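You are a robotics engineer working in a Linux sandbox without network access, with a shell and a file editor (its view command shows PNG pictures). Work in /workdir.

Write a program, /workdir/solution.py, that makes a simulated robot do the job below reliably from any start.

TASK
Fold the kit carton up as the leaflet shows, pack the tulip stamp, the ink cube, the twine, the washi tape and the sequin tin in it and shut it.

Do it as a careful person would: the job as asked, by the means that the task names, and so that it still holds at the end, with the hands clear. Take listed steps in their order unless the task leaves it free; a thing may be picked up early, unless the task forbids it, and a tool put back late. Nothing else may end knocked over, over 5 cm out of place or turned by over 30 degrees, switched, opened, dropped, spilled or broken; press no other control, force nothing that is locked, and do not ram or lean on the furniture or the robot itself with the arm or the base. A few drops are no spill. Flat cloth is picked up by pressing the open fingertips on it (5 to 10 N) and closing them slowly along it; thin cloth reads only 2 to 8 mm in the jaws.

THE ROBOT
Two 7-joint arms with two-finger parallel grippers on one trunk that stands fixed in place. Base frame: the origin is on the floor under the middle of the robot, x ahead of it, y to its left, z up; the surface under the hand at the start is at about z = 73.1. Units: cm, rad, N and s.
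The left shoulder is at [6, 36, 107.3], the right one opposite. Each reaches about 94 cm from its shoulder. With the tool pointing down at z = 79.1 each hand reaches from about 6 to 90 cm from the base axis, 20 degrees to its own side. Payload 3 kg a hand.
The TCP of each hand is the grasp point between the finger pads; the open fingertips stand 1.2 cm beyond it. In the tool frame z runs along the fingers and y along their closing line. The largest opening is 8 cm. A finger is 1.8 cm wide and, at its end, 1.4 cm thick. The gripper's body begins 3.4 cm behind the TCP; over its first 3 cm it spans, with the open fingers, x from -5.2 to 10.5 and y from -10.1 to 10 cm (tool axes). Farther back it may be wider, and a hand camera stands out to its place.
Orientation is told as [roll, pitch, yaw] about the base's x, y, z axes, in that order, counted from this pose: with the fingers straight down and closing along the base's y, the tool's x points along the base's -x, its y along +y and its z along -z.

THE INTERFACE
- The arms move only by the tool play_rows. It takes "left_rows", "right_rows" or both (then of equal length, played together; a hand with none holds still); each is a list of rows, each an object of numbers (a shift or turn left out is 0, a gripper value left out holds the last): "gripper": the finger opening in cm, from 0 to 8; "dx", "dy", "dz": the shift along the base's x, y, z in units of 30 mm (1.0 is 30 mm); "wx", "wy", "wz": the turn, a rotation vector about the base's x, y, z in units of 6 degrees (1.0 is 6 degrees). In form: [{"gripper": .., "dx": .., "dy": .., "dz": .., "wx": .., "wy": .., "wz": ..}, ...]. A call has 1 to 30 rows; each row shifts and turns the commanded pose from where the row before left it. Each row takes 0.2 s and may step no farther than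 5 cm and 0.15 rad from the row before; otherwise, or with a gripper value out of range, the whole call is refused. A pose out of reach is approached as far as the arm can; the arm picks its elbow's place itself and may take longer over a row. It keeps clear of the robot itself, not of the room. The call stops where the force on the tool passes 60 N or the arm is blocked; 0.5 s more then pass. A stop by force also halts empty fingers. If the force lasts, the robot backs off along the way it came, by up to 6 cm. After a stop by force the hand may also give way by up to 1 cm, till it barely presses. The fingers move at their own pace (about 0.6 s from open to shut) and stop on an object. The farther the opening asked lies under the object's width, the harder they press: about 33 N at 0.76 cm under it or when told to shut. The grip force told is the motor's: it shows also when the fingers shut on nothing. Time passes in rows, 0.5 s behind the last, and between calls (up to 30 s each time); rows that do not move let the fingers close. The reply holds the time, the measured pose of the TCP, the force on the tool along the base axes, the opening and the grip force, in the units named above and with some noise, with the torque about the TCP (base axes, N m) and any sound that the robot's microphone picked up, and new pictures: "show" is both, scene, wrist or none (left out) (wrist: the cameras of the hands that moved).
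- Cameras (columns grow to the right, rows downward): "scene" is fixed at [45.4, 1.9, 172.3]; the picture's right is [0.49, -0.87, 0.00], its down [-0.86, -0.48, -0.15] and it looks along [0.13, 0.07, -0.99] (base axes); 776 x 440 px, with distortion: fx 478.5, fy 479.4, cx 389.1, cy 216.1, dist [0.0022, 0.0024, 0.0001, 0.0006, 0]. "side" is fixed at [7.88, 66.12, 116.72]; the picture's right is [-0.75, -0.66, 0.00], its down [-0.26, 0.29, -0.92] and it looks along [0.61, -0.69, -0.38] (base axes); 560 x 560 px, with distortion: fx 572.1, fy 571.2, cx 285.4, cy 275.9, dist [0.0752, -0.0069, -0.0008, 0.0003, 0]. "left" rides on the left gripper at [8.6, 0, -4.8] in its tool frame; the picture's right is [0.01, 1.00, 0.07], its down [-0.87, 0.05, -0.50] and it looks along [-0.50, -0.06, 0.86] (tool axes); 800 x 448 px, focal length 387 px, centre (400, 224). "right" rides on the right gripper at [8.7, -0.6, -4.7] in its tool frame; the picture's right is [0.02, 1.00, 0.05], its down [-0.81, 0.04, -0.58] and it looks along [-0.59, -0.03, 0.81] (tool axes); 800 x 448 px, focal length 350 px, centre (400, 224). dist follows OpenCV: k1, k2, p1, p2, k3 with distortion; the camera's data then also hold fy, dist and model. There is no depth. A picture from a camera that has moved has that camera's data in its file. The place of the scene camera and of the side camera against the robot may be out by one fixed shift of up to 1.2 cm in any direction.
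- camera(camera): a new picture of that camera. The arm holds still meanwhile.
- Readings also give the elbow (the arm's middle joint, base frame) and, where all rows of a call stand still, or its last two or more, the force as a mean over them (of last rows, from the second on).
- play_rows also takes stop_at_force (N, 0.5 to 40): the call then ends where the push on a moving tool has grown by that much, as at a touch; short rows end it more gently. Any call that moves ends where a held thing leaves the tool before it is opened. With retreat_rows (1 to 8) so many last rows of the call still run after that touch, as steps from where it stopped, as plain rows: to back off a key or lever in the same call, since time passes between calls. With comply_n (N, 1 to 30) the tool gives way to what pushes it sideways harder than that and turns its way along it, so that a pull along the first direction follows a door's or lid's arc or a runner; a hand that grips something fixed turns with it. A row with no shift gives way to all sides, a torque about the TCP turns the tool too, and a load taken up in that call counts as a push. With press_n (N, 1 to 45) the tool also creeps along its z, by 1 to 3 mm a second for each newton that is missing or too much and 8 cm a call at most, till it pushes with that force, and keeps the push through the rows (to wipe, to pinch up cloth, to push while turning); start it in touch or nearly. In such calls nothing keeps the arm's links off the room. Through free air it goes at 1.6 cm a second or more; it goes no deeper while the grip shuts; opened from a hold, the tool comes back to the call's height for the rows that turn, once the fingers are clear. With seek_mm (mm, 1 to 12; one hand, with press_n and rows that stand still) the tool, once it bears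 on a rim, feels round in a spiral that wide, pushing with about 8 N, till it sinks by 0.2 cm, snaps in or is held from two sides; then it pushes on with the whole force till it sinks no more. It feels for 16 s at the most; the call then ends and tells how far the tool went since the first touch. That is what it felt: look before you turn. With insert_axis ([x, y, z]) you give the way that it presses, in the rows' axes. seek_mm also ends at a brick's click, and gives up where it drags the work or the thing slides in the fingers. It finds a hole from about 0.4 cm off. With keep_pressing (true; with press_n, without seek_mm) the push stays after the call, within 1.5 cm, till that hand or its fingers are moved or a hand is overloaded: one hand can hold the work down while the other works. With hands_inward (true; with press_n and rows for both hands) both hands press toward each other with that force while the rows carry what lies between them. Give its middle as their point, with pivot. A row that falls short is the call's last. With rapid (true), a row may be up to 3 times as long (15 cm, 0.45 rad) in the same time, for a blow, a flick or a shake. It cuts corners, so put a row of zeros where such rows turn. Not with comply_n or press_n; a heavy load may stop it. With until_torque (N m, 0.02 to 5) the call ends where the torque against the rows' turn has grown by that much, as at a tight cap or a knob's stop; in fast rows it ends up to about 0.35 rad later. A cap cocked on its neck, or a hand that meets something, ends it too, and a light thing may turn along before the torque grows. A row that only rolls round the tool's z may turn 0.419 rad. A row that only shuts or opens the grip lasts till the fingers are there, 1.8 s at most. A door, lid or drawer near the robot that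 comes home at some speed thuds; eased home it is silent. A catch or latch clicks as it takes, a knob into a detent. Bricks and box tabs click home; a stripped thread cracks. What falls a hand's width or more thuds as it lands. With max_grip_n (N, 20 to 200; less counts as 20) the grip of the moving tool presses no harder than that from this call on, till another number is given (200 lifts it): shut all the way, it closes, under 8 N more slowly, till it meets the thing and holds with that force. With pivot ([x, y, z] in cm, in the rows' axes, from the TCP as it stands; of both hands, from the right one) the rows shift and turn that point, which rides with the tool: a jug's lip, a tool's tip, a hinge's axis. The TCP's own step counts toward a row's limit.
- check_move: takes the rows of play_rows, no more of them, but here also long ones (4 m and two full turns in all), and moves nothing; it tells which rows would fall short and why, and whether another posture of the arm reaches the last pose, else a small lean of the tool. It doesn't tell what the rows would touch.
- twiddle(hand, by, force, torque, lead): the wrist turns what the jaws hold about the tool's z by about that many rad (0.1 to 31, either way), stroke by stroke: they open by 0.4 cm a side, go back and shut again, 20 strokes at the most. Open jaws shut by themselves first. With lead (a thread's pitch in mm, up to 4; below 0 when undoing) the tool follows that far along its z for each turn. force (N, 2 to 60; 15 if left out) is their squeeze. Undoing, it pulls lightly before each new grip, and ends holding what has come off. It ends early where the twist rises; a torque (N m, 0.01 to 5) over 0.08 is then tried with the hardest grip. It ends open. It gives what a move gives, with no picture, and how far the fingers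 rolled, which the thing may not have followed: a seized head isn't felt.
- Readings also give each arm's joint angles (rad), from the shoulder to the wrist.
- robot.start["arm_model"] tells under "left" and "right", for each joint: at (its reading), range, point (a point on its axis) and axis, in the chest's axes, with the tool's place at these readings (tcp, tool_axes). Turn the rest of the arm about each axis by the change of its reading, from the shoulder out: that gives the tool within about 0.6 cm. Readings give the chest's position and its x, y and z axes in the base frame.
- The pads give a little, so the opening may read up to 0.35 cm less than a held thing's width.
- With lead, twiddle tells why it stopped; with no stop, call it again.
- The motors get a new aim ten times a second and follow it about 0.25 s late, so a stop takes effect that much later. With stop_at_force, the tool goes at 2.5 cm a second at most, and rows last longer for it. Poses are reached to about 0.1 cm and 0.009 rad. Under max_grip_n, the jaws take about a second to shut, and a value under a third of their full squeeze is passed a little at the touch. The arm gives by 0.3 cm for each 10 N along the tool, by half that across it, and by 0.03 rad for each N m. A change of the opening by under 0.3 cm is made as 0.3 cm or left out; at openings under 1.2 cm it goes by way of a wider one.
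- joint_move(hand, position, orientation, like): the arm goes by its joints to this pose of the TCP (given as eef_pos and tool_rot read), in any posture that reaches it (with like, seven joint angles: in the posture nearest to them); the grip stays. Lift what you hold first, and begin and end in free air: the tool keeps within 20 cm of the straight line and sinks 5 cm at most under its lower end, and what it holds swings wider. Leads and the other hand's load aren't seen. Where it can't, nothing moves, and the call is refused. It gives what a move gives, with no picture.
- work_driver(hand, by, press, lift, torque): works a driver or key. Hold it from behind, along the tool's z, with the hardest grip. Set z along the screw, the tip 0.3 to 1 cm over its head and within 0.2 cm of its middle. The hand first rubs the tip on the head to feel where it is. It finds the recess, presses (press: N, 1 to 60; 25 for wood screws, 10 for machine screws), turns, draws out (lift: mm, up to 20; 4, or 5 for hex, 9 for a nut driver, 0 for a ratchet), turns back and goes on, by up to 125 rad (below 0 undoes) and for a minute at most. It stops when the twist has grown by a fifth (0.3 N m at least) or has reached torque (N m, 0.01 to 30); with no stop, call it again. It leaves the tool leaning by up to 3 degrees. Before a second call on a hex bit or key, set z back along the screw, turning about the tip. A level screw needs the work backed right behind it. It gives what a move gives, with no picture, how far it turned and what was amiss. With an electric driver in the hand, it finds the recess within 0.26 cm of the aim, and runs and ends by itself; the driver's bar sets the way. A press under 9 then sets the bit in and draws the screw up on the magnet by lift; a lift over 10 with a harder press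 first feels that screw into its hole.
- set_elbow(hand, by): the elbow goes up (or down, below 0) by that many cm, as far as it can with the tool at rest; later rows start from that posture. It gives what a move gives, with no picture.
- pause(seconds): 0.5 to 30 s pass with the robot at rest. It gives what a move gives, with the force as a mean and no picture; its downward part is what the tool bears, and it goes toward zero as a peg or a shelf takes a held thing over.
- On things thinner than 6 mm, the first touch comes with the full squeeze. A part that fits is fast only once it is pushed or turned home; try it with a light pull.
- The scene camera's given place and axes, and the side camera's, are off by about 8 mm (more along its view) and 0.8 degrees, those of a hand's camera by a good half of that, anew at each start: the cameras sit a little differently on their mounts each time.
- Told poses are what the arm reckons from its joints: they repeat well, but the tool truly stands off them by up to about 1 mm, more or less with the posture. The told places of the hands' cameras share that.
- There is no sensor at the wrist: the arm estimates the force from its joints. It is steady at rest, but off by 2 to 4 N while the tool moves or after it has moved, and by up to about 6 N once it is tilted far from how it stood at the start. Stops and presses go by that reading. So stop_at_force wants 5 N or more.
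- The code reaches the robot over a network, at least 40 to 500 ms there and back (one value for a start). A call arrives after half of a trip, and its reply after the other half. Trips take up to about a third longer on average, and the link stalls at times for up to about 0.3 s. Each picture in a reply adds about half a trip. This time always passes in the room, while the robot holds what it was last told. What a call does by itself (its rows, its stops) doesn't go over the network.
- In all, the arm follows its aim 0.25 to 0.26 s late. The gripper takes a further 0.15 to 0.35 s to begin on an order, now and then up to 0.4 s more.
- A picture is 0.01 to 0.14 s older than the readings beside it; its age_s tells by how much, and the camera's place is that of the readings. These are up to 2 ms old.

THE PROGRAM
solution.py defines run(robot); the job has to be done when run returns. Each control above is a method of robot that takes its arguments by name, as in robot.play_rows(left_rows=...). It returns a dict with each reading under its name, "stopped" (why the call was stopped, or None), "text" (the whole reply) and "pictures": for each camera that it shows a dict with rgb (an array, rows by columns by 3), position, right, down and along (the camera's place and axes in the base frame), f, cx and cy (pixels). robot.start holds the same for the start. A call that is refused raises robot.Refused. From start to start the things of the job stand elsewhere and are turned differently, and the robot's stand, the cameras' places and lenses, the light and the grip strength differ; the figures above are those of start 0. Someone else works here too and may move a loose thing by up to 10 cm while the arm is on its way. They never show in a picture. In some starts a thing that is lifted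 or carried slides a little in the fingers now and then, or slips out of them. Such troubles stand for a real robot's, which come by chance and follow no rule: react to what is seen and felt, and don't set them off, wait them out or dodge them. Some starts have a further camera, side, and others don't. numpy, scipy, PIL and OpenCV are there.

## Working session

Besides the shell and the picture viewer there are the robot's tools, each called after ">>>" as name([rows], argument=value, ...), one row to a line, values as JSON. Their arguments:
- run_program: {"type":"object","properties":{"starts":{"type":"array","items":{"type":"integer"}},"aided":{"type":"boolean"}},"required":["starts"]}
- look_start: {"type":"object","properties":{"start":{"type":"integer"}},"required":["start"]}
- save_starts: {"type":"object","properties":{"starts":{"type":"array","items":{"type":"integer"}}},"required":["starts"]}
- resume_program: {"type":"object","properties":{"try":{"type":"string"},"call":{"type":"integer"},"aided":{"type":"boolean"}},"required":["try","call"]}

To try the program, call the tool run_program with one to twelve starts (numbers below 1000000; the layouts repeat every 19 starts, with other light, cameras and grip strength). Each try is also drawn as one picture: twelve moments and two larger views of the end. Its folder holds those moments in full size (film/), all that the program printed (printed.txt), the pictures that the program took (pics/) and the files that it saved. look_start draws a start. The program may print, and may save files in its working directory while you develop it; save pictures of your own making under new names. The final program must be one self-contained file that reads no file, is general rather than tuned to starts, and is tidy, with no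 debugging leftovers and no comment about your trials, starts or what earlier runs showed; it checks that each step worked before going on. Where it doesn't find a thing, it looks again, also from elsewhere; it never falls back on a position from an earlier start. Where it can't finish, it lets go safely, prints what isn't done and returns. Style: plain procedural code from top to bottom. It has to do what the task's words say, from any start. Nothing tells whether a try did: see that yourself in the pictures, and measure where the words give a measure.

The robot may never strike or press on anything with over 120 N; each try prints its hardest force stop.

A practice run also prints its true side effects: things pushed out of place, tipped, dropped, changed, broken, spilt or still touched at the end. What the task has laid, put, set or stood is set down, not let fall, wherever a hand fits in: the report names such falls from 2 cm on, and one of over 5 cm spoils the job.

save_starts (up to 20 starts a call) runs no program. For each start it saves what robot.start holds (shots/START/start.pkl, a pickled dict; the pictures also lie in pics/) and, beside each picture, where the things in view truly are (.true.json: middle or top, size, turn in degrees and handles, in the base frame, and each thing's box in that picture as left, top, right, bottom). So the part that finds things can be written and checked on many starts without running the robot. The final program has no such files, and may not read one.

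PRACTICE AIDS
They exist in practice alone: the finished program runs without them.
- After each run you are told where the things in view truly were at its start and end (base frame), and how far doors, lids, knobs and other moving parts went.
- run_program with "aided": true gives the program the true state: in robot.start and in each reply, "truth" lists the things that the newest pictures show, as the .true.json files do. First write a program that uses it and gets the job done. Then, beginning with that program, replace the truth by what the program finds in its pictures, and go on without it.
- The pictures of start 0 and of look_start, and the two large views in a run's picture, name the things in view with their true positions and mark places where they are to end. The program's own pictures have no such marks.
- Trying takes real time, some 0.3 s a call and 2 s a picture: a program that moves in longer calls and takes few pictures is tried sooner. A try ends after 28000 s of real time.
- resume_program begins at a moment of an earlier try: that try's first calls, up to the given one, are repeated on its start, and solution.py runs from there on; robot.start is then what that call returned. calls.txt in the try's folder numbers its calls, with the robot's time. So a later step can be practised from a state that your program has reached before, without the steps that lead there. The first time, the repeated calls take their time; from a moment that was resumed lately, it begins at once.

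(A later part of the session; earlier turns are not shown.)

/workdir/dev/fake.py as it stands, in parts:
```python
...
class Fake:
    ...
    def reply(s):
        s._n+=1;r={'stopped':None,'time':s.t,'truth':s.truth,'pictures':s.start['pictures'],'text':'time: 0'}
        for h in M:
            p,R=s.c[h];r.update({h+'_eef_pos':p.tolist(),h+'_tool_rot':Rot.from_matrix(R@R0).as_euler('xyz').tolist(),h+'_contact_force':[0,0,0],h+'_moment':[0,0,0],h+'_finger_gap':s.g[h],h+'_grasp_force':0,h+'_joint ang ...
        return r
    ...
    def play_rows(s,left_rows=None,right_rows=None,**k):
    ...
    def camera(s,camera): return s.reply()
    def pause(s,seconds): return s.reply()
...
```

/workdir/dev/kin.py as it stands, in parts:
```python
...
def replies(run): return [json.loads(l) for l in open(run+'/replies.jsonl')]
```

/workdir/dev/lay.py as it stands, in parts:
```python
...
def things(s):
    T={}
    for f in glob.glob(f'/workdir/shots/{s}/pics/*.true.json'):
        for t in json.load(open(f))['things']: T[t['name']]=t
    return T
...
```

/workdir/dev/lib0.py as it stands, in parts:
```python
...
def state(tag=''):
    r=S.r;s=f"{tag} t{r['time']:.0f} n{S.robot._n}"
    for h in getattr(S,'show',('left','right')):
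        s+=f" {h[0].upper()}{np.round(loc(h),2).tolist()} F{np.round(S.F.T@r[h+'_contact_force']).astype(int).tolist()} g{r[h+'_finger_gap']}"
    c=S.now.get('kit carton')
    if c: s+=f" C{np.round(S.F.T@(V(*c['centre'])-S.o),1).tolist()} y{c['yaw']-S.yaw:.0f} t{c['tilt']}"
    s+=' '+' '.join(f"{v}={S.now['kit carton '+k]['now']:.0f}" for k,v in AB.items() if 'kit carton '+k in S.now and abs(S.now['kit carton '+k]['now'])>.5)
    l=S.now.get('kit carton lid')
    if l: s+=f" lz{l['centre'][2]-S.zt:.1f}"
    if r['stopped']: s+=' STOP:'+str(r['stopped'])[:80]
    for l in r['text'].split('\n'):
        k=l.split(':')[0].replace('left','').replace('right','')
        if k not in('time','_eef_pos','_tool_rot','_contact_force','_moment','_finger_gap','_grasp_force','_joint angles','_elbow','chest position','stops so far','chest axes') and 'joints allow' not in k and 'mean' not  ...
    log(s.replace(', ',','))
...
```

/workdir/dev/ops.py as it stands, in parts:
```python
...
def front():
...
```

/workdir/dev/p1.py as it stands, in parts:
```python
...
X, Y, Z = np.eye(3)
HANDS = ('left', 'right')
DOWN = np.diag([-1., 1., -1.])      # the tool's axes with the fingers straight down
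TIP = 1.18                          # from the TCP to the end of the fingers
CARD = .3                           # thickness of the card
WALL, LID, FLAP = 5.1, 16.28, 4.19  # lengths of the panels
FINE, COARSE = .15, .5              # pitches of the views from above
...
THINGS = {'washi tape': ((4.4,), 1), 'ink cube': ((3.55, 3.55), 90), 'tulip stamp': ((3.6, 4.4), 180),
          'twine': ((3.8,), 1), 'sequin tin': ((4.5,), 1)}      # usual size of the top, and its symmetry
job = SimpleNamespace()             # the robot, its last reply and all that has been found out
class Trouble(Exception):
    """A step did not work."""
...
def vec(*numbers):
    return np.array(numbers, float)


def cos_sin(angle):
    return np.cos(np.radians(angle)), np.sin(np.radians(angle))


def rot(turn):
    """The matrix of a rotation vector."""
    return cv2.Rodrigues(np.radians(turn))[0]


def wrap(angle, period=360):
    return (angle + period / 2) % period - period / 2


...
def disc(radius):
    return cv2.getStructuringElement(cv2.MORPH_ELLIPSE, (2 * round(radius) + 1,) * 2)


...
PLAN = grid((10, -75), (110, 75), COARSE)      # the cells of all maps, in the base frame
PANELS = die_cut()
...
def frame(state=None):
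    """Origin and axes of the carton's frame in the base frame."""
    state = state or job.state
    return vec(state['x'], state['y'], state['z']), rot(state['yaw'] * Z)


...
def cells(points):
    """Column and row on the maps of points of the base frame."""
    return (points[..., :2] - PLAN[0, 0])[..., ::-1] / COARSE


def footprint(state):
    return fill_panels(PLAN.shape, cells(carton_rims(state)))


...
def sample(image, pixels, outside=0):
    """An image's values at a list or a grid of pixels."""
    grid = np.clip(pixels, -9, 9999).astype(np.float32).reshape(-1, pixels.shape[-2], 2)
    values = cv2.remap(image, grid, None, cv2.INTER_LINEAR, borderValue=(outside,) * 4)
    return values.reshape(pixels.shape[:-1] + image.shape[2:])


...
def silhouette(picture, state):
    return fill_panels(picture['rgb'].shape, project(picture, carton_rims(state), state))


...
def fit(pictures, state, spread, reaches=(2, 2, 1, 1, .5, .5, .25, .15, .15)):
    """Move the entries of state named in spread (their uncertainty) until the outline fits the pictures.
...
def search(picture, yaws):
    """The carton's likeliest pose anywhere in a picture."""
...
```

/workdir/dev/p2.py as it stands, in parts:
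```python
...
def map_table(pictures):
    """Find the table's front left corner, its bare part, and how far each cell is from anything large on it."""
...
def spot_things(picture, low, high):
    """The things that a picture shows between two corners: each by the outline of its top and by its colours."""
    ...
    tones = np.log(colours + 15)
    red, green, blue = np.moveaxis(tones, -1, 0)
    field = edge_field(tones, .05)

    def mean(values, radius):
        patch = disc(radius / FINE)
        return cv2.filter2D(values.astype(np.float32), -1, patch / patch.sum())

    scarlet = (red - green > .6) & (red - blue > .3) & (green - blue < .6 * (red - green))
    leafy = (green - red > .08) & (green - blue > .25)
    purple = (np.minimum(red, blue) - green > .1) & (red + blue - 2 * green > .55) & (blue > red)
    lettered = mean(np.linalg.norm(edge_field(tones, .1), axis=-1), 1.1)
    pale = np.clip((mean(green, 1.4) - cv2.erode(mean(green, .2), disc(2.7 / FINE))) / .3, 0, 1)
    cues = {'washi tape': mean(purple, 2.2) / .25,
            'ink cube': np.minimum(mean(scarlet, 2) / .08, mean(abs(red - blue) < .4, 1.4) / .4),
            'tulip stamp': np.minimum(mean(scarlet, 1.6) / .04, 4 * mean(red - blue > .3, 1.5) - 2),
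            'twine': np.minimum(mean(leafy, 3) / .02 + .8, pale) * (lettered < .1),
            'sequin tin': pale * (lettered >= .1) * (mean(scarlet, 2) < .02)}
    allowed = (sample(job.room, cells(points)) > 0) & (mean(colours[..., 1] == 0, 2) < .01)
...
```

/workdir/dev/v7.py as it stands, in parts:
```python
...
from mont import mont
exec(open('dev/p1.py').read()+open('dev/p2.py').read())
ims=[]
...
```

```bash
cd /workdir && python3 - <<'E'
s=open('dev/p2.py').read()
s=s.replace("(red - green > .6) & (red - blue > .3) & (green - blue < .6 * (red - green))","(red - green > .55) & (red - blue > .5)")
s=s.replace("& (blue > red)","& (red - blue < .4)")
open('dev/p2.py','w').write(s)
s=open('dev/p1.py').read()
s=s.replace("HANDS = ('left', 'right')","HANDS = {'left': 1, 'right': -1}    # and the side of the robot that each is on\nENDS = {-1: 'near', 1: 'far'}       # the carton's sides along its x, as the robot sees them")
open('dev/p1.py','w').write(s)
E
cat > dev/p3.py <<'E'


# ---------------------------------------------------------------- moving and looking

def tool(yaw, pitch=0, roll=0):
    """Axes of a hand. Yaw turns the side opposite its camera away from x, and pitch leans the hand to that side."""
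    return rot(yaw * Z) @ rot(pitch * Y) @ rot(roll * X) @ DOWN


def heading(hand, axes):
    """The yaw of a hand, counted within the range of its wrist."""
    return wrap(np.degrees(np.arctan2(-axes[0, 1], axes[1, 1])) + 60 * HANDS[hand]) - 60 * HANDS[hand]


def local(place, axes, opening):
    """A waypoint of the base frame in the carton's frame."""
    origin, turn = frame()
    return (place - origin) @ turn, turn.T @ axes, opening


def measured(hand):
    axes = Rotation.from_euler('xyz', job.reply[hand + '_tool_rot']).as_matrix() @ DOWN
    return vec(*job.reply[hand + '_eef_pos']), axes


def turn_between(old, new):
    return Rotation.from_matrix(new @ old.T).as_rotvec(degrees=True)


def note(reply):
    job.reply = reply
    job.clicks += ' '.join(re.findall('heard:.*', reply['text'])).count('click')


def dwell(seconds=9):
    """Keep still, so that a crease sets."""
    note(job.robot.pause(seconds=seconds))


def move(ways, step=3, turn=7, hold=1, **options):
    """Lead each hand through its waypoints (place, axes, opening), both in step."""
    origin, axes = frame()
    paths = {hand: [job.aim[hand]] for hand in HANDS}
    for i in range(max(map(len, ways.values()))):
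        legs = {}
        for hand, path in paths.items():
            goal = ways[hand][i] if i < len(ways.get(hand, ())) else local(*path[-1])
            legs[hand] = origin + axes @ goal[0] - path[-1][0], turn_between(path[-1][1], axes @ goal[1]), goal[2]
        count = 1 + int(max(max(np.linalg.norm(s) / step, np.linalg.norm(t) / turn) for s, t, _ in legs.values()))
        for hand, (shift, twist, opening) in legs.items():
            place, held, _ = paths[hand][-1]
            paths[hand] += [(place + f * shift, rot(f * twist) @ held, opening) for f in np.linspace(0, 1, count + 1)[1:]]
    paths = {hand: path[1:] + path[-1:] * hold for hand, path in paths.items()}
    hands, stops = list(ways), 0
    while paths['left']:
        rows = {}
        for hand in hands:
            path = [job.aim[hand]] + paths[hand][:30]
            rows[hand + '_rows'] = [dict(zip(('dx', 'dy', 'dz', 'wx', 'wy', 'wz', 'gripper'), map(float, (
                *(b[0] - a[0]) / 3, *turn_between(a[1], b[1]) / 6, np.clip(b[2], 0, 8))))) for a, b in zip(path, path[1:])]
            job.aim[hand] = path[-1]
        note(job.robot.play_rows(**rows, **options))
        done, why = 30, job.reply['stopped']
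        if why:
            job.aim = {hand: (*measured(hand), job.aim[hand][2]) for hand in HANDS}
            hands, stops, row = HANDS, stops + 1, re.search(r'row (\d+)', why)
            if 'stop_at_force' in options:
                return
            if 'left the tool' not in why or job.held or stops > 5:
                raise Trouble(why)
            done = int(row[1]) - 1 if row else 0    # card that slides out of the jaws is no reason to stop
        paths = {hand: path[done:] for hand, path in paths.items()}
    for hand in ways:
        if np.linalg.norm(measured(hand)[0] - job.aim[hand][0]) > 2.5:
            job.aim[hand] = (*measured(hand), job.aim[hand][2])
            raise Trouble(f'the {hand} arm fell short')


def go(hand, *way, **options):
    move({hand: way}, **options)


def nudge(hand, shift=0, opening=None, **options):
    place, axes, last = local(*job.aim[hand])
    go(hand, (place + shift, axes, last if opening is None else opening), **options)


def lift(hand, height=13):
    """Ease a hand off what it touches and raise it to this height."""
    place, axes, opening = local(*job.aim[hand])
    if place[2] < height - 2:
        go(hand, *[(place + rise * Z, axes, opening) for rise in (.5, 1, 1.5, 2, height - place[2])])
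    if np.linalg.norm(measured(hand)[0] - job.aim[hand][0]) > .4:
        job.aim[hand] = (*measured(hand), opening)


def room_for(places, axes):
    """How far a hand stays from anything large with its TCP at these places of the base frame."""
    bulges = vec([0, 0, 0], [-5.2, 0, -5], [-3, 10, -5], [3, 10, -5], [-3, -10, -5], [3, -10, -5], [10.5, 0, -6],
                 [0, 5, -5], [0, -5, -5], [5, 0, -12], [-5, 0, -12])
    return sample(job.room, cells(places[:, None, :2] + (bulges @ axes.T)[:, :2]), 99).min(1)


def travel(hand, place, axes, opening, height=22):
    """Go up, across and down to a pose of the base frame, over whatever stands in the way."""
    start, old, _ = job.aim[hand]
    yaws = heading(hand, old), heading(hand, axes)
    tilt = turn_between(rot((yaws[1] - yaws[0]) * Z) @ old, axes)
    way = [(start + f * (place - start), rot(f * tilt) @ rot(f * (yaws[1] - yaws[0]) * Z) @ old)
           for f in np.linspace(0, 1, 9)]
    if min(room_for(at[None], held)[0] for at, held in way) < 1.5:
        height = max(height, 16)
    lift(hand, height)
    way = [(vec(*at[:2], max(at[2], job.state['z'] + height)), held) for at, held in way] + [(place, axes)]
    go(hand, *[local(at, held, opening) for at, held in way], step=4, hold=2)


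def park(*hands):
    """Take hands out of the way and out of the scene camera's view."""
    for hand in hands:
        place = vec(40, 52 * HANDS[hand], job.state['z'] + 33)
        if np.linalg.norm(job.aim[hand][0] - place) > 3:
            travel(hand, place, tool(0), 8)


def snap(camera):
    return {**job.robot.camera(camera=camera)['pictures'][camera], 'name': camera}


def view(hand, point, axes, distance):
    """A picture from a hand's camera, aimed at a point of the table (base frame)."""
    place, along = job.mounts[hand]
    travel(hand, vec(*point[:2], job.state['z']) - axes @ (place + distance * along), axes, 8)
    return snap(hand)


def look(hand, *panels):
    """Bring the carton's pose and angles up to date. These panels may stand at any angle."""
    pictures = [snap(hand), snap('scene')]
    spread = {'x': 1, 'y': 1, 'yaw': 3, **{name: 6 for name in PANELS if job.state[name] or name in panels}}
    state, seen = fit(pictures, job.state, spread)
    elsewhere = fit(pictures, search(pictures[1], job.state['yaw'] + np.arange(-40, 41, 8)), spread)
    if elsewhere[1] > 1.2 * seen + 5:
        state, seen = elsewhere
    for name in panels:
        trials = [{**state, name: angle} for angle in range(0, 101, 5)]
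        scores = [sum((p['card'] * silhouette(p, trial)).sum() for p in pictures) - 3 * abs(trial[name] - state[name])
                  for trial in trials]
        state, seen = fit(pictures, trials[np.argmax(scores)], spread)
    if seen < 15:
        raise Trouble('the carton was not seen')
    job.state = state
    debug_look(seen, pictures)  #D


# ---------------------------------------------------------------- finding everything

def middle(state):
    """The middle of the flat blank in the base frame."""
    origin, axes = frame(state)
    return origin + axes @ (7.3 * Y)


def find_things(pictures, names):
    """Take the best sighting of each of these things in the pictures."""
    sightings = [spot_things(picture, (30, -55), (100, 50)) for picture in pictures]
    for name in names:
        job.things.pop(name, None)
    for _, name, i in sorted([(-found[name].score, name, i) for i, found in enumerate(sightings) for name in found]):
        apart = all(np.linalg.norm(sightings[i][name].at - other.at) > 2.5 for other in job.things.values())
        if name in names and name not in job.things and apart:
            job.things[name] = sightings[i][name]


def look_for(names):
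    """Search the table for these things, from other places each time that one is missing."""
    for ahead, aside in ((78, 16), (58, 20), (80, 28)):
        pictures = []
        for hand, side in HANDS.items():
            park(*HANDS)
            pictures.append(view(hand, (ahead, aside * side), tool(0, 10), 42))
        park(*HANDS)
        find_things(pictures + [snap('scene')], names)
        if all(name in job.things and job.things[name].score > .65 for name in names):
            break
    missing = [name for name in names if name not in job.things]
    if missing:
        raise Trouble('not found: ' + ', '.join(missing))


def survey():
    """Find the blank, the errors of the cameras' mounts, the table, the things and the table's height."""
    park(*HANDS)
    pictures = [snap('scene')]
    pose = {'x': 2, 'y': 2, 'yaw': 4}
    job.state = search(pictures[0], range(0, 360, 4))
    reverse = search(pictures[0], job.state['yaw'] + np.arange(168, 193, 4))
    job.state = max(fit(pictures, job.state, pose), fit(pictures, reverse, pose), key=lambda found: found[1])[0]
    for hand, side in HANDS.items():
        point = middle(job.state) + 8 * side * Y
        pictures += [view(hand, point - 6 * X, tool(0, 25), 42), view(hand, point + 8 * X, tool(0, 5), 40),
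                     view(hand, point, tool(-70 * side, 10), 30), view(hand, point, tool(0, 10), 22)]
        park(hand)
    mounts = {(camera, i): .8 if camera == 'scene' else .4 for camera in ('scene', *HANDS) for i in range(6)}
    rough, reaches = job.state, (3, 2, 2, 1, 1, .5, .5, .25, .15, .15)
    job.state, seen = fit(pictures, rough, {**pose, **mounts, 'z': 1.5}, reaches)
    if seen < 70:
        raise Trouble('the blank was not found')
    map_table(pictures)
    look_for(THINGS)
    origin, axes = frame()
    spot = max((origin + y * axes[:, 1] for y in (0, 5, 10)),
               key=lambda at: min([9] + [np.linalg.norm(at[:2] - thing.at) for thing in job.things.values()]))
    travel('left', spot + 14 * Z, tool(0), 0)
    place, axes, _ = local(spot, tool(0), 0)
    look('left')
    go('left', (place + 14 * Z, axes, 0), (place + 3.2 * Z, axes, 0), hold=2)
    go('left', (place, axes, 0), step=.15, stop_at_force=8)
    height, touched = measured('left')[0][2] - TIP - CARD - .06, job.reply['stopped']
    lift('left')
    if not touched or abs(height - job.state['z']) > 1:
        raise Trouble('the table was not felt where it was seen')
    state = fit(pictures, {**rough, 'z': height}, {**pose, **mounts}, reaches)[0]
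    job.state = {**state, **{key: job.state[key] for key in pose}}
    look('left')
    job.pictures = pictures  #D
E
cat > dev/p4.py <<'E'


# ---------------------------------------------------------------- handling the things

def overreach(hand, places, axes):
    """By how much the arm is too short for its TCP to be at these places of the base frame."""
    to_flange = places - 21 * axes[:, 2] - job.shoulders[hand]
    along = to_flange @ axes[:, 2]
    return np.hypot(along, np.sqrt((to_flange ** 2).sum(-1) - along ** 2) - 8.8) - 71.3


def grip_place(at, axes):
    """Where the TCP goes so that the fingertips hold a thing at this point, clear of the table."""
    return np.insert(at, 2, job.state['z'] + .6 + .5 * abs(axes[2, 0]), -1) - axes[:, 2] * (.6, .6, TIP)


def plan_grip(name):
    """The easiest grip on a thing that an arm reaches with room for hand and fingers: hand, axes and width."""
    thing = job.things[name]
    others = vec((999, 999), *[other.at for key, other in job.things.items() if key != name])
    grips = []
    for hand, side in HANDS.items():
        ahead, aside = thing.at - job.shoulders[hand][:2]
        for turn in range(-420, 421, 15):
            twist = side * (thing.yaw + turn - np.degrees(np.arctan2(aside, ahead)))
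            skew = abs(wrap(turn, 90)) * (len(thing.size) - 1)
            if skew > 15 or not -195 < twist < 90:
                continue
            width = thing.size[0 if abs(wrap(turn, 180)) > 45 else -1]
            for pitch in (0, -10, -18, 20, 33):
                axes = tool(thing.yaw + turn, pitch)
                place = grip_place(thing.at, axes)
                fingers = thing.at + np.outer((-1, -.7, .7, 1), (width / 2 + 2) * axes[:2, 1])
                squeeze = 3.6 - np.linalg.norm(fingers[:, None] - others, axis=-1).min()
                faults = vec(5 * overreach(hand, place, axes), 1 - room_for(place[None], axes)[0], squeeze)
                cost = abs(twist) / 10 + np.hypot(ahead, aside) / 2 + skew + abs(pitch) + 20 * bool(pitch)
                grips.append((cost + 60 * faults.clip(0).sum(), hand, axes, width))
    return min(grips, key=lambda grip: grip[0])[1:]


def pick_up(name):
    """Look at a thing from close by and take it. Gives the hand and its axes."""
    for _ in range(5):
        hand, axes, width = plan_grip(name)
        at = job.things[name].at
        park(*(HANDS.keys() - {hand}))
        travel(hand, grip_place(at, axes) + 12 * Z, axes, 8)
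        found = spot_things(snap(hand), at - 14, at + 14)
        debug_found(name, hand, axes, found)  #D
        job.things.update({key: thing for key, thing in found.items() if thing.score > (.55 if key == name else .8)})
        if job.things[name].at is at:
            look_for([name])
        elif np.linalg.norm(job.things[name].at - at) < 2.5 and plan_grip(name)[0] == hand:
            break
    else:
        raise Trouble(f'the {name} was not seen clearly')
    hand, axes, width = plan_grip(name)
    place = grip_place(job.things[name].at, axes)
    travel(hand, place + 4 * Z, axes, width + 2.4, 12)
    go(hand, local(place, axes, width + 2.4), step=.6)
    nudge(hand, opening=0, hold=5, max_grip_n=25)
    if not -.8 < job.reply[hand + '_finger_gap'] - width < 1.2:
        raise Trouble(f'the {name} was not gripped')
    job.held = name
    return hand, axes


def set_down(hand, place, axes):
    """Carry the held thing till the TCP is at this pose of the base frame, and let go of it there."""
    travel(hand, place + 7 * Z, axes, 0, 9)
    go(hand, local(place + Z, axes, 0), step=1, hold=0)
    go(hand, local(place, axes, 0), step=.3)
    width = job.reply[hand + '_finger_gap']
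    if width < 1.5:
        raise Trouble(f'the {job.held} slipped out of the fingers')
    job.things[job.held].at = (place + .6 * axes[:, 2])[:2]
    job.held = None
    nudge(hand, opening=width + 1, hold=3, max_grip_n=200)
    lift(hand)


def put_aside(hand, axes, taken):
    """Set the held thing down on the nearest bare spot in easy reach that isn't taken."""
    thing = job.things[job.held]
    free = job.bare.copy()
    for at in job.first_places:
        free |= np.linalg.norm(PLAN - at, axis=-1) < 4
    points = PLAN[(cv2.erode(np.uint8(free), disc(3 / COARSE)) > 0) & (job.room > 4) & ~taken]
    if not len(points):
        raise Trouble('there is no room on the table')
    others = vec((999, 999), *[other.at for other in job.things.values() if other is not thing])
    crowding = 7.5 - np.linalg.norm(points[:, None] - others, axis=-1).min(1)
    spots = []
    for yaw in np.arange(-210, 61, 30) * HANDS[hand]:
        turn = yaw - heading(hand, axes)
        turned = rot(turn * Z) @ axes
        places = grip_place(points, turned)
        faults = vec(crowding, 2 - room_for(places, turned), 5 * overreach(hand, places, turned),
                     5 * (overreach(hand, places, DOWN) + 1))
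        costs = np.linalg.norm(points - thing.at, axis=1) + abs(yaw) / 20 + 30 * faults.clip(0).sum(0)
        spots.append((costs.min(), places[costs.argmin()], turned, turn))
    _, place, turned, turn = min(spots, key=lambda spot: spot[0])
    set_down(hand, place, turned)
    thing.yaw = wrap(thing.yaw + turn)


def in_carton(name):
    origin, axes = frame()
    return name in job.things and abs((job.things[name].at - origin[:2]) @ axes[:2, :2]).max() < 7


def pack():
    """Set the things in the carton in the shape of a cross, where the fingers fit in beside each."""
    slots = {'left': [(0, 0), (-5, 0), (5, 0), (0, -4.8), (0, 5)], 'right': [(0, 0), (0, 5), (0, -4.8), (5, 0), (-5, 0)]}
    for _ in range(12):
        waiting = [name for name in THINGS if not in_carton(name)]
        if not waiting:
            break
        hand, axes = pick_up(max(waiting, key=lambda name: job.things[name].at[1]))
        if axes[2, 2] > -.999:
            put_aside(hand, axes, cv2.dilate(footprint(job.state), disc(9 / COARSE)) > 0)   # to take it upright
            continue
        origin, turn = frame()
        inside = [(job.things[name].at - origin[:2]) @ turn[:2, :2] for name in THINGS if in_carton(name)]
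        slot = max(slots[hand], key=lambda at: min([4] + [np.linalg.norm(other - at) for other in inside]))
        axes = tool(-90 * HANDS[hand] if slot[1] else 0)
        travel(hand, origin + turn @ vec(17, 0, 10), turn @ axes, 0, 9)
        set_down(hand, grip_place((origin + turn @ vec(*slot, 0))[:2], DOWN) + (CARD + .05) * Z, turn @ axes)
    park('left')
    picture = view('right', frame()[0], frame()[1] @ tool(0, 30), 34)
    found = spot_things(picture, frame()[0][:2] - 10, frame()[0][:2] + 10)
    debug_found('all', 'right', DOWN, found)  #D
    job.things.update(found)
    if len(found) < len(THINGS):
        look_for(THINGS.keys() - found.keys())
    if not all(map(in_carton, THINGS)):
        raise Trouble('not all things are in the carton')


# ---------------------------------------------------------------- laying the blank out

def work_pose():
    """Where the blank is folded: across the robot along the table's front edge, the flap near its left end."""
    x, y = job.table.corner + job.table.axes @ (13, 36.5)
    return {**job.state, 'x': max(x, 52), 'y': y, 'yaw': job.table.yaw / 2}


def blank_path():
    """Poses that take the blank to its place. In a half turn the lid goes round by the front."""
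    goal = work_pose()
    turn = wrap(goal['yaw'] - job.state['yaw'] + 90) - 90
    path = []
    for f in np.linspace(0, 1, 21):
        yaw = job.state['yaw'] + f * turn
        at = middle(job.state) + min(1, f * max(1, abs(turn) / 50)) * (middle(goal) - middle(job.state))
        x, y, _ = at - rot(yaw * Z) @ (7.3 * Y)
        path.append({**job.state, 'x': x, 'y': y, 'yaw': yaw})
    return path


def make_room():
    """Move the things that lie on the blank, in its way, or where the hands will work."""
    for _ in range(12):
        path = blank_path()
        origin, axes = frame(path[-1])
        taken = (abs((PLAN - origin[:2]) @ axes[:2, :2] - (0, 4)) < (20.5, 35)).all(-1)
        taken |= cv2.dilate(np.max([footprint(state) for state in path], 0), disc(4.5 / COARSE)) > 0
        names = [name for name in THINGS if sample(np.uint8(taken), cells(job.things[name].at[None]))[0]]
        if not names:
            return
        hand, axes = pick_up(max(names, key=lambda name: job.things[name].at[1]))
        put_aside(hand, axes, cv2.dilate(np.uint8(taken), disc(1.5 / COARSE)) > 0)
    raise Trouble('the things are still in the way')


def nest(side, end, axes):
    """Where shut fingertips fit into the blank's outline: beside the inner wall, or between ear and wing."""
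    if end < 0:
        edges = [((7.85, -15.5), (1, 0)), ((10, -14.2), (0, -1))]
    else:
        edges = [((10.3, 16), (.82, -.57)), ((10, 14.2), (0, 1))]
    points, normals = (vec(*part) * (side, 1) for part in zip(*edges))
    tips = vec(*[axes @ vec(i * .9, j * 1.4, TIP) for i in (1, -1) for j in (1, -1)])
    at = np.linalg.solve(normals, (points * normals).sum(1) - (tips[:, :2] @ normals.T).min(0) + .15)
    return vec(*at, .06 + TIP), vec(*np.linalg.solve(normals, (.5, .5)), 0)


def lay_out():
    """Slide the blank to its place, caged between the fingertips of both hands."""
    for _ in range(5):
        make_room()
        path = blank_path()
        turn = path[-1]['yaw'] - path[0]['yaw']
        if abs(turn) < 4 and np.linalg.norm(frame(path[-1])[0] - frame()[0]) < 1.3:
            return
        path = path[:11] if abs(turn) > 110 else path
        halfway = path[len(path) // 2]['yaw']
        diagonal = 1 if wrap(halfway, 180) > 0 else -1
        ends = {hand: side if abs(wrap(halfway)) < 90 else -side for hand, side in HANDS.items()}
        holds = {}
        for hand, end in ends.items():
            choices = []
            for axes in (tool(yaw) for yaw in range(0, 360, 90)):
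                place = nest(diagonal * end, end, axes)[0]
                poses = [(origin + turned @ place, turned @ axes) for origin, turned in map(frame, path[::2])]
                room = min(room_for(at[None], held)[0] for at, held in poses)
                twist = max(abs(heading(hand, held) + 45 * HANDS[hand]) for _, held in poses)
                choices.append((twist + 60 * max(0, 2 - room) + 40 * (end > 0) * abs(axes[1, 1]), axes))
            axes = min(choices, key=lambda choice: choice[0])[1]
            holds[hand] = (*nest(diagonal * end, end, axes), axes)
        for hand, (place, out, axes) in holds.items():
            travel(hand, frame()[0] + frame()[1] @ (place + out + 14 * Z), frame()[1] @ axes, 0)
        look('left')
        if np.linalg.norm(frame(path[0])[0] - frame()[0]) > 1:
            continue
        move({hand: [(place + out + Z, axes, 0)] for hand, (place, out, axes) in holds.items()})
        move({hand: [(place + out, axes, 0), (place, axes, 0)] for hand, (place, out, axes) in holds.items()}, step=.3)
        move({hand: [local(origin + turned @ place, turned @ axes, 0) for origin, turned in map(frame, path)]
              for hand, (place, _, axes) in holds.items()}, step=.8)
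        job.state = path[-1]
        move({hand: [(place + out, axes, 0), (place + out + 14 * Z, axes, 0)] for hand, (place, out, axes) in holds.items()})
        look('left')
        if abs(turn) > 60:
            park(*HANDS)
    raise Trouble('the blank would not slide to its place')
E
cat > dev/p5.py <<'E'


# ---------------------------------------------------------------- folding

def corner(axes, way):
    """From the TCP to the lowest edge of the shut fingertips, on their side that faces against way."""
    low = min((axes @ vec(i * .85, j * 1.4, TIP) for i in (1, -1) for j in (1, -1)), key=lambda c: c[2] + c @ way)
    return way * (low @ way) + Z * low[2]


def hold_down(hand, x, y, axes, depth=1.2):
    """Press the card on the table with open fingertips."""
    place = vec(x, y, CARD - corner(axes, X)[2])
    go(hand, (vec(x, y, 12), axes, 8), (place + Z, axes, 8))
    go(hand, (place - depth * Z, axes, 8), step=.3, hold=2)


def require(hand, least, *panels):
    """Check that these panels are folded at least so far."""
    look(hand, *panels)
    for name in panels:
        if job.state[name] < least:
            raise Trouble(f'the {name} stands at only {job.state[name]:.0f} degrees')


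def break_crease(hand, name, crease, width, axes, first=24, second=45):
    """Push against a flat panel's edge and lift it by friction, twice, so that it stays a little up."""
    way = PANELS[name][2]
    axes = rot(2 * np.cross(Z, way)) @ axes

    def at(out, height):
        return vec(*crease, height) + out * way - corner(axes, way), axes, 0

    def load(push, force):
        go(hand, at(width + 1, .03), at(width - push, .03), step=.3)
        for _ in range(3):
            felt = job.reply[hand + '_contact_force'] @ frame()[1] @ way
            if felt > force:
                break
            push += min(.6, (force + 3 - felt) / 14)
            go(hand, at(width - push, .03), step=.3)
        return push

    go(hand, at(width + 1, 11))
    look(hand)
    go(hand, at(width + 1, 1))
    push = load(.3, 8)
    go(hand, *[at(width * c - push, width * s) for c, s in map(cos_sin, np.linspace(3, first, 8))])
    go(hand, at(width + 1, 1.5), at(width + 1, .5), step=.5)
    push = load(push - .3, 5)
    go(hand, *[at(width * c - push + .14 * s, width * s - .4) for c, s in map(cos_sin, np.linspace(7, second, 12))], step=.4)
    job.state[name] = .6 * (second - 15)
    go(hand, at(width + 1, width * cos_sin(second)[1]), at(width + 1, 11), step=1.2)


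def fold_over(hand, name, crease, width, axes, angle, tilt):
    """Push a panel over to this angle and keep it there; it springs back to three fifths of that."""
    way = PANELS[name][2]

    def at(out, height):
        tilted = axes @ rot(tilt * np.clip(1.5 * (width - out) / width, 0, 1) * Y)
        return vec(*crease, height) + out * way - corner(tilted, way), tilted, 0

    def behind(angle):
        c, s = cos_sin(angle)
        if angle < 90:
            return at(width * c - .15 * s, max(.3, width * s - .9))
        return at((width - 1) * c - .15 * s, .15 + (width - 1) * s - .05 * c)

    go(hand, at(width + 1, 11))
    look(hand)
    go(hand, at(width + 1, 1.3))
    go(hand, at(width + 1, .3), *map(behind, np.linspace(17, 90, 14)), *map(behind, np.linspace(90, angle, 12)), step=.6)
    dwell()
    job.state[name] = .57 * angle
    go(hand, *map(behind, np.linspace(angle, 90, 6)), at(1.5, width), at(1.5, 11), step=1.2)


def raise_sides():
    sides = [s for s in ENDS if job.state[ENDS[s] + ' side'] < 70]
    move({'left': [(vec(0, 22, 16), tool(0, 20), 8), (vec(0, 13, 14), tool(90, 35), 8)],
          'right': [(vec(-14, -18, 16), tool(45, -10), 0), (vec(-14, -15, 14), tool(90, -15), 0)]})
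    look('right')
    hold_down('left', 0, 2, tool(90, 35))
    for s in sides:
        if job.state[ENDS[s] + ' side'] < 12:
            go('right', (vec(12 * s, -15, 14), tool(90, -20), 0))
            break_crease('right', ENDS[s] + ' side', (8.17 * s, -6.5), WALL, tool(90, -15))
            go('right', (vec(12 * s, -15, 14), tool(90, -20), 0))
    go('right', (vec(-12, -15, 14), tool(90, -20), 0))
    lift('left')
    hold_down('left', -.7, 10.5, tool(0, 5))
    for s in sides:
        fold_over('right', ENDS[s] + ' side', (8.17 * s, -7), WALL, tool(90, -20), 163, -10)
    go('right', (vec(0, -14, 16), tool(90, -15), 8))
    lift('left')
    require('right', 70, 'near side', 'far side')


def fold_ear(hand, name, side, end):
    """Sweep an ear inward with one finger, then pinch it against its side wall."""
    def behind(angle, out=0, rise=0):
        c, s = cos_sin(angle)
        ear, face = vec(-side * s, end * c, 0), vec(side * c, end * s, 0)
        c, s = cos_sin(np.clip(angle, 5, 90))
        axes = tool(np.degrees(np.arctan2(-end * s, -side * c)), -10)
        tip = vec(8.17 * side, 8.32 * end, 1.5 + rise) + 3.9 * ear + (.15 + out) * face
        return tip - 4 * vec(-side * s, end * c, 0) - axes @ vec(-.85, 0, TIP), axes, 8

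    go(hand, behind(5, 5, 9), behind(5, 5))
    go(hand, *map(behind, np.linspace(5, 133, 20)), step=.8)
    place, axes, _ = behind(133)
    inward = (7.53 * side - place[0]) * X
    go(hand, *[(place + f * inward, axes, 8 - 6.26 * f) for f in np.linspace(.1, 1, 10)], hold=4)
    dwell()
    job.state[name] = 90
    go(hand, (place, axes, 3), *map(behind, (133, 120, 105, 90, 80)), behind(80, rise=9), step=1.5)


def fold_front_ears():
    go('left', (vec(0, 18, 13), tool(0, 5), 8))
    go('right', (vec(0, -14, 16), tool(90, -15), 8))
    look('right')
    hold_down('left', 0, 18, tool(0, 5))
    for s in (1, -1):
        if job.state[ENDS[s] + ' front ear'] < 60:
            look('right')
            fold_ear('right', ENDS[s] + ' front ear', s, -1)
    go('right', (vec(0, -16, 16), tool(90, -15), 8))
    lift('left')
    require('right', 60, 'near front ear', 'far front ear')


def fold_back_ears():
    go('right', (vec(0, -16, 16), tool(90, -15), 8))
    go('left', (vec(-8, 22, 14), tool(0, -10), 8))
    look('right')
    hold_down('right', 0, -12, tool(90, -20))
    for s in (-1, 1):
        if job.state[ENDS[s] + ' back ear'] < 60:
            look('left')
            fold_ear('left', ENDS[s] + ' back ear', s, 1)
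    go('left', (vec(0, 20, 16), tool(-45, 0), 8))
    lift('right')
    require('left', 60, 'near back ear', 'far back ear')


def on_front(wall, top, reach):
    """A point on the outside of the inner wall, with the front wall and the wall top at these angles."""
    point = vec(0, -8.68, CARD / 2)
    for angle, length in ((wall, WALL), (wall + min(top - 8, 92), .66), (wall + top, reach)):
        c, s = cos_sin(angle)
        point = point + length * vec(0, -c, s)
    return point - CARD / 2 * vec(0, s, c)


def raise_front():
    def tip_at(point, lean=2):
        axes = tool(0, 0, lean)
        return point - axes @ vec(0, 1.4, TIP), axes, 0

    def behind(wall, top=42):
        point = on_front(wall, top, 4.86) - 1.3 * Z if wall + top < 88 else on_front(wall, top, 3.56)
        return tip_at(point + .2 * Y, 2 + .35 * max(0, wall - 46))

    go('right', (vec(0, -22, 14), tool(0, 5), 0))
    look('right')
    hold_down('left', -.2, 11.5, tool(0, 5))
    if job.state['front'] < 10:
        break_crease('right', 'top', (0, -13.9), 5.4, tool(0, 5), second=62)
    go('right', tip_at(vec(0, -20.2, 6)), tip_at(vec(0, -20.2, 2)))
    go('right', tip_at(vec(0, -20.2, .7)), *[behind(0, top) for top in (22, 28, 35)],
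       *map(behind, np.linspace(3, 91, 22)), step=.7)
    dwell()
    job.state.update(front=54, top=20, inner=3)
    go('right', *[behind(*angles) for angles in np.linspace((90, 42), (45, 18), 8)], tip_at(vec(0, -17, 12)), step=1)
    go('right', (vec(0, -18, 16), tool(0), 6))
    lift('left')
    require('right', 35, 'front')


def lock_front():
    """Roll the inner wall over the ears with the jaws astride the front wall, and press its tabs home."""
    def finger_at(point, opening):
        return point - opening / 2 * Y + TIP * Z, tool(0), opening

    def pushing(first, last, count):
        return [finger_at(on_front(wall, top, 4) - 1.4 * Y, 6) for wall, top in np.linspace(first, last, count)]

    go('right', (vec(0, -18, 16), tool(0), 6))
    hold_down('left', -.4, 19, tool(0, 5))
    look('right')
    job.clicks = 0
    go('right', (vec(0, -21, 13), tool(0), 6))
    go('right', *pushing((42, 18), (90, 45), 14), *pushing((91, 50), (91, 93), 10), step=.7)
    go('right', *pushing((91, 90), (91, 62), 6), step=.7)
    go('right', *pushing((91, 62), (91, 90), 6), step=.7)
    go('right', *[finger_at(on_front(91, top, reach), 6) for top, reach in np.linspace((93, 2.7), (125, 3.4), 8)])
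    go('right', *[finger_at(on_front(90, 125, 3.4), opening) for opening in np.linspace(6, 4, 6)])
    points = [on_front(90, top, reach) for top, reach in np.linspace((125, 3.4), (155, 4.4), 14)]
    go('right', *[finger_at(point, point[1] + 9.13) for point in points], hold=2)
    go('right', *[(vec(0, opening / 2 - 8.87, z), tool(0), opening) for opening, z in np.linspace((3, 2.4), (1.02, 1.9), 8)],
       hold=2)
    go('right', (vec(0, -8.35, 1.4), tool(0), 1.02), step=.3, hold=2)
    go('right', (vec(0, -8.35, 2.6), tool(0), 8), step=.3, hold=3)
    job.state.update({'front': 90, 'top': 82, 'inner': 98, 'near side': 90, 'far side': 90})
    lift('right', 16)
    lift('left')
    require('right', 80, 'front')
    if not job.clicks:
        raise Trouble('the tabs did not click')


def slide_tray():
    """Draw the tray to the right by its front wall, so that the lid lies between the arms."""
    goal = {**work_pose(), 'yaw': 0}
    goal['y'] -= 9
    go('left', (vec(0, 24, 16), tool(0, 5), 0))
    go('right', (vec(0, -8.35, 14), tool(0), 4))
    look('right')
    go('right', (vec(0, -8.35, 10), tool(0), 4), (vec(0, -8.35, 3.5), tool(0), 4))
    nudge('right', opening=0, hold=2)
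    job.state = goal
    go('right', (vec(0, -8.35, 3.5), tool(0), 0), step=1)
    nudge('right', opening=5, hold=2)
    lift('right', 16)
    look('right')
    if np.linalg.norm(frame()[0] - frame(goal)[0]) > 2:
        raise Trouble('the tray did not come along')


def on_lid(back, lid, along, inward=0):
    """A point so far along the lid and toward its inner side, with the back wall and the lid at these angles."""
    c, s = cos_sin(back + lid)
    return vec(0, 8.68, CARD / 2) + WALL * vec(0, *cos_sin(back)) + along * vec(0, c, s) + inward * vec(0, -s, c)


def behind_lid(back, lid, lean, along, away=0):
    """A waypoint with the open fingertips against the outside of the lid."""
    axes, face = tool(90, lean), vec(0, *cos_sin(back + lid + 90))
    return on_lid(back, lid, along, -CARD / 2 - away - .85 * abs(axes[:, 0] @ face)) - TIP * axes[:, 2], axes, 8


def hold_front_wall():
    axes = tool(90, -18)
    place = vec(0, -8.35, 4.6) - corner(axes, -Y)
    go('right', (place + 10 * Z, axes, 8))
    look('right')
    go('right', (place + 7 * Z, axes, 8), (place + 1.6 * Z, axes, 8))
    go('right', (place, axes, 8), step=.3, hold=2)


def raise_back():
    """Tip the tray so that the lid leaves the table, slip the fingers under it and push the back wall up."""
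    tip, low, lean, along, run_in = (1.6, 12, 62, 14, 9) if job.state['flap'] > 30 else (1.4, 10, 55, 18.5, 5)
    place, axes, _ = behind_lid(low, 0, lean, along)
    go('left', (vec(0, 38, 16), tool(45, 10), 8), (vec(0, 38, 14), tool(90, 20), 8))
    hold_front_wall()
    look('left')
    go('left', (place + run_in * Y, axes, 8))
    nudge('right', -tip * Y, step=.3)
    go('left', (place, axes, 8), step=2)
    nudge('right', tip * Y, step=.3)
    go('left', *[behind_lid(*angles, lean, along) for angles in np.linspace((low, 0), (90, 13), 20)])
    dwell()
    job.state['back'] = 30
    go('left', *[behind_lid(*angles, lean, along) for angles in np.linspace((90, 13), (18, 0), 16)],
       behind_lid(18, 0, lean, 25))
    lift('right', 16)
    require('right', 14, 'back')


def lay_lid_back():
    """Press the lid on the table, where its wings and flap can be creased."""
    axes = tool(90, 20)
    way = [(on_lid(back, 0, 14, CARD / 2) - corner(axes, Y), axes, 8) for back in (*range(50, 4, -4), 4, 3, 2, 1, 0)]
    go('left', (vec(0, 36, 23), axes, 8), (vec(0, 24, 23), axes, 8), *way)
    job.state.update(back=0, lid=0)
    lift('left')


def fold_wings():
    wings = [s for s in ENDS if job.state[ENDS[s] + ' wing'] < 80]
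    if job.state['back'] > 8:
        hold_front_wall()
        lay_lid_back()
        lift('right', 16)
    move({'left': [(vec(0, 38, 16), tool(0, 5), 0)], 'right': [(vec(0, 12, 16), tool(90, -18), 8)]})
    look('right')
    hold_down('right', 0, 16.3, tool(90, -18), 1.5)
    if job.state['flap'] < 12:
        break_crease('left', 'flap', (0, 30.06), FLAP, tool(0, 5), 27, 50)
    for s in wings[::-1]:
        if job.state[ENDS[s] + ' wing'] < 12:
            go('left', (vec(12 * s, 36, 14), tool(90, 20), 0))
            break_crease('left', ENDS[s] + ' wing', (7.72 * s, 26.3), 4.18, tool(90, 20), 27, 50)
            go('left', (vec(12 * s, 36, 14), tool(90, 20), 0))
    lift('right', 6)
    hold_down('right', 0, 13.6, tool(90, -18))
    for s in wings:
        go('left', (vec(12 * s, 36, 14), tool(90, 20), 0))
        fold_over('left', ENDS[s] + ' wing', (7.72 * s, 25.5), 4.18, tool(90, 18), 166, 3)
        go('left', (vec(9 * s, 36, 14), tool(90, 20), 0))
    go('left', (vec(0, 36, 18), tool(90, 25), 8))
    lift('right', 16)
    require('left', 80, 'near wing', 'far wing')


def fold_flap():
    go('left', (vec(0, 38, 14), tool(0), 0))
    if job.state['flap'] < 10:
        hold_down('right', 0, 16.3, tool(90, -18), 1.5)
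        break_crease('left', 'flap', (0, 30.06), FLAP, tool(0, 5), 27, 50)
        lift('right', 16)
    hold_front_wall()
    fold_over('left', 'flap', (0, 30.06), FLAP, tool(0, 5), 95, 0)
    go('left', (vec(0, 36, 16), tool(0), 8))
    lift('right', 16)
    require('left', 35, 'flap')


def shut():
    """The left hand swings the lid over; the right one steers the flap behind the front wall and presses it home."""
    def fingertip_at(point, roll=11, opening=4.4):
        axes = tool(0, 0, roll)
        return point - axes @ vec(0, -opening / 2, TIP), axes, opening

    def on_flap(lid, flap):
        c, s = cos_sin(flap)
        return fingertip_at(on_lid(90, lid, LID + 2.2 * c, 2.2 * s) + CARD / 2 * vec(0, *cos_sin(lid + flap)))

    def backing(y, z):
        return vec(0, y, z) - tool(90, 55) @ vec(.85, 0, TIP), tool(90, 55), 8

    axes = tool(90, -35)
    edge = vec(0, -9.2, WALL) - TIP * axes[:, 2]
    go('right', (vec(0, -10, 18), tool(90, -18), 8))
    look('right', 'back')
    low = np.clip(job.state['back'] - 4, 12, 18)
    go('left', (vec(0, 44, 22), tool(90, 20), 8), behind_lid(low, 0, 62, 28))
    go('right', (edge + 3 * Z, axes, 8), (edge + .8 * Z, axes, 8))
    go('right', (edge - .6 * Z, axes, 8), step=.3)
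    go('left', behind_lid(low, 0, 62, 14))
    go('left', *[behind_lid(*angles, 60, 14) for angles in np.linspace((low, 0), (90, 10), 20)])
    go('left', *[behind_lid(90, lid, 60, np.interp(lid, (30, 46), (14, 6))) for lid in (10, 15, 20, 25, *range(30, 47, 2))])
    nudge('right', 1.6 * Z, step=.8, hold=0)
    nudge('right', -7 * Y, step=.8)
    go('left', *[behind_lid(90, lid, 68, 6) for lid in np.linspace(46, 66, 6)])
    job.state.update(back=90, lid=63)
    place, axes, opening = on_flap(72, 60)
    go('right', (vec(0, -19, 15), tool(60, -20), opening), (place + vec(0, -4, 6), axes, opening),
       (place + 4 * Z, axes, opening))
    go('right', on_flap(72, 60), step=.7)
    go('left', behind_lid(90, 66, 68, 6, 2), backing(12, 9), backing(12, 4.4), backing(8.85, 4.4), step=1)
    for first, last in (((72, 60), (72, 85)), ((72, 85), (72, 106)), ((72, 106), (79, 103))):
        go('right', *[on_flap(*angles) for angles in np.linspace(first, last, 6)])
    nudge('right', opening=8, hold=2)
    job.state.update(lid=90, flap=90)
    go('right', fingertip_at(vec(0, -11.5, 6.5), 8, 8), fingertip_at(vec(0, -11.5, 4.5), 8, 8), step=.5)
    dwell(4)
    lift('right', 18)
    go('left', backing(12, 4.4), backing(16, 12), step=1.5)
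    park('left')
    require('right', 84, 'lid')
    park('right')
E
cat > dev/p6.py <<'E'


# ---------------------------------------------------------------- the job

def let_go():
    """Free both hands and lift them clear."""
    for hand in HANDS:
        if job.aim[hand][2] < 8:
            nudge(hand, opening=job.reply[hand + '_finger_gap'] + 1, hold=3, max_grip_n=200)
    job.held = None
    for hand in HANDS:
        lift(hand, 18)


def attempt(step, tries=3):
    """Do a step, and again if it goes wrong. Tells whether it worked."""
    for _ in range(tries):
        try:
            step()
            return True
        except (Trouble, job.robot.Refused) as trouble:
            print(f'{step.__name__}: {trouble}')
            debug_trouble(trouble)  #D
        try:
            let_go()
        except (Trouble, job.robot.Refused) as trouble:
            print(f'letting go: {trouble}')
    return False


def run(robot):
    job.robot, job.reply, job.clicks, job.held, job.things = robot, robot.start, 0, None, {}
    job.state = {'x': 0, 'y': 0, 'yaw': 0, 'z': 73, **dict.fromkeys(PANELS, 0),
                 **{(camera, i): 0 for camera in ('scene', *HANDS) for i in range(6)}}
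    job.room = np.full(PLAN.shape[:2], 99, np.float32)
    job.aim, job.mounts, job.shoulders = {}, {}, {}
    for hand in HANDS:
        (place, axes), camera = measured(hand), robot.start['pictures'][hand]
        job.aim[hand] = place, axes, 8
        job.mounts[hand] = (camera['position'] - place) @ axes, camera['along'] @ axes
        job.shoulders[hand] = vec(*robot.start['chest position']) + robot.start['arm_model'][hand]['point'][0]
    steps = [survey, lay_out, raise_sides, fold_front_ears, fold_back_ears, raise_front, lock_front, slide_tray,
             raise_back, fold_wings, fold_flap, raise_back, pack, shut]
    steps = debug_steps(steps)  #D
    for i, step in enumerate(steps):
        if not attempt(step):
            print('Not done:', ', '.join(left.__name__ for left in steps[i:]))
            return
    print('The carton is folded, packed and shut.')
E
python3 - <<'E'
s=open('/workdir/dev/p3.py').read()
s=s.replace("    look_for(THINGS)\n","    look_for(THINGS)\n    for thing in job.things.values():\n        job.bare |= np.linalg.norm(PLAN - thing.at, axis=-1) < 4\n")
open('/workdir/dev/p3.py','w').write(s)
s=open('/workdir/dev/p4.py').read()
s=s.replace('''    free = job.bare.copy()
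    for at in job.first_places:
        free |= np.linalg.norm(PLAN - at, axis=-1) < 4
''','').replace("np.uint8(free)","np.uint8(job.bare)")
open('/workdir/dev/p4.py','w').write(s)
E
head -12 runs/042_start38/calls.txt; python3 -c "
import pickle
s=pickle.load(open('shots/3/start.pkl','rb'));print([k for k in s])"; head -c 600 runs/041*/replies.jsonl; python3 - <<'E'
import json,glob
r=json.loads(open(glob.glob('/workdir/runs/041*/replies.jsonl')[0]).readline());print(list(r))
E
ls runs/041*/pics
```

```text
1 2.9 s play_rows
2 3.0 s camera
3 6.2 s play_rows
4 8.1 s play_rows
5 11.9 s play_rows
6 15.7 s play_rows
7 18.3 s play_rows
8 21.9 s play_rows
9 23.6 s play_rows
10 27.3 s play_rows
11 31.0 s play_rows
12 32.8 s play_rows
['stopped', 'text', 'time', 'left_eef_pos', 'left_tool_rot', 'left_contact_force', 'left_moment', 'left_finger_gap', 'left_grasp_force', 'left_joint angles', 'left_elbow', 'right_eef_pos', 'right_tool_rot', 'right_contact_force', 'right_moment', 'right_finger_gap', 'right_grasp_force', 'right_joint angles', 'right_elbow', 'chest position', 'chest axes', 'pictures', 'arm_model']
{"n": 1, "stopped": null, "time": 449.8, "left_eef_pos": [58.38, 12.87, 96.32], "left_tool_rot": [-0.002, 0.347, 1.574], "left_contact_force": [-0.3, -0.2, 1.0], "left_moment": [0.35, -0.03, 0.06], "left_finger_gap": 7.98, "left_grasp_force": 0.0, "left_joint angles": [-0.239, 0.202, 0.607, 2.197, 0.335, 0.681, 1.674], "left_elbow": [19.7, 34.52, 136.9], "right_eef_pos": [58.17, -20.68, 79.64], "right_tool_rot": [-0.003, -0.319, 1.576], "right_contact_force": [-0.7, 3.2, 21.5], "right_moment": [0.0, 0.56, 0.1], "right_finger_gap": 7.96, "right_grasp_force": 0.1, "right_joint angles": [-0.223, ['n', 'stopped', 'time', 'left_eef_pos', 'left_tool_rot', 'left_contact_force',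 'left_moment', 'left_finger_gap', 'left_grasp_force', 'left_joint angles', 'left_elbow', 'right_eef_pos', 'right_tool_rot', 'right_contact_force', 'right_moment', 'right_finger_gap', 'right_grasp_force', 'right_joint angles', 'right_elbow', 'chest position', 'chest axes', 'taken', 'truth', 'arm_model']
178_left.json
178_left.png
```

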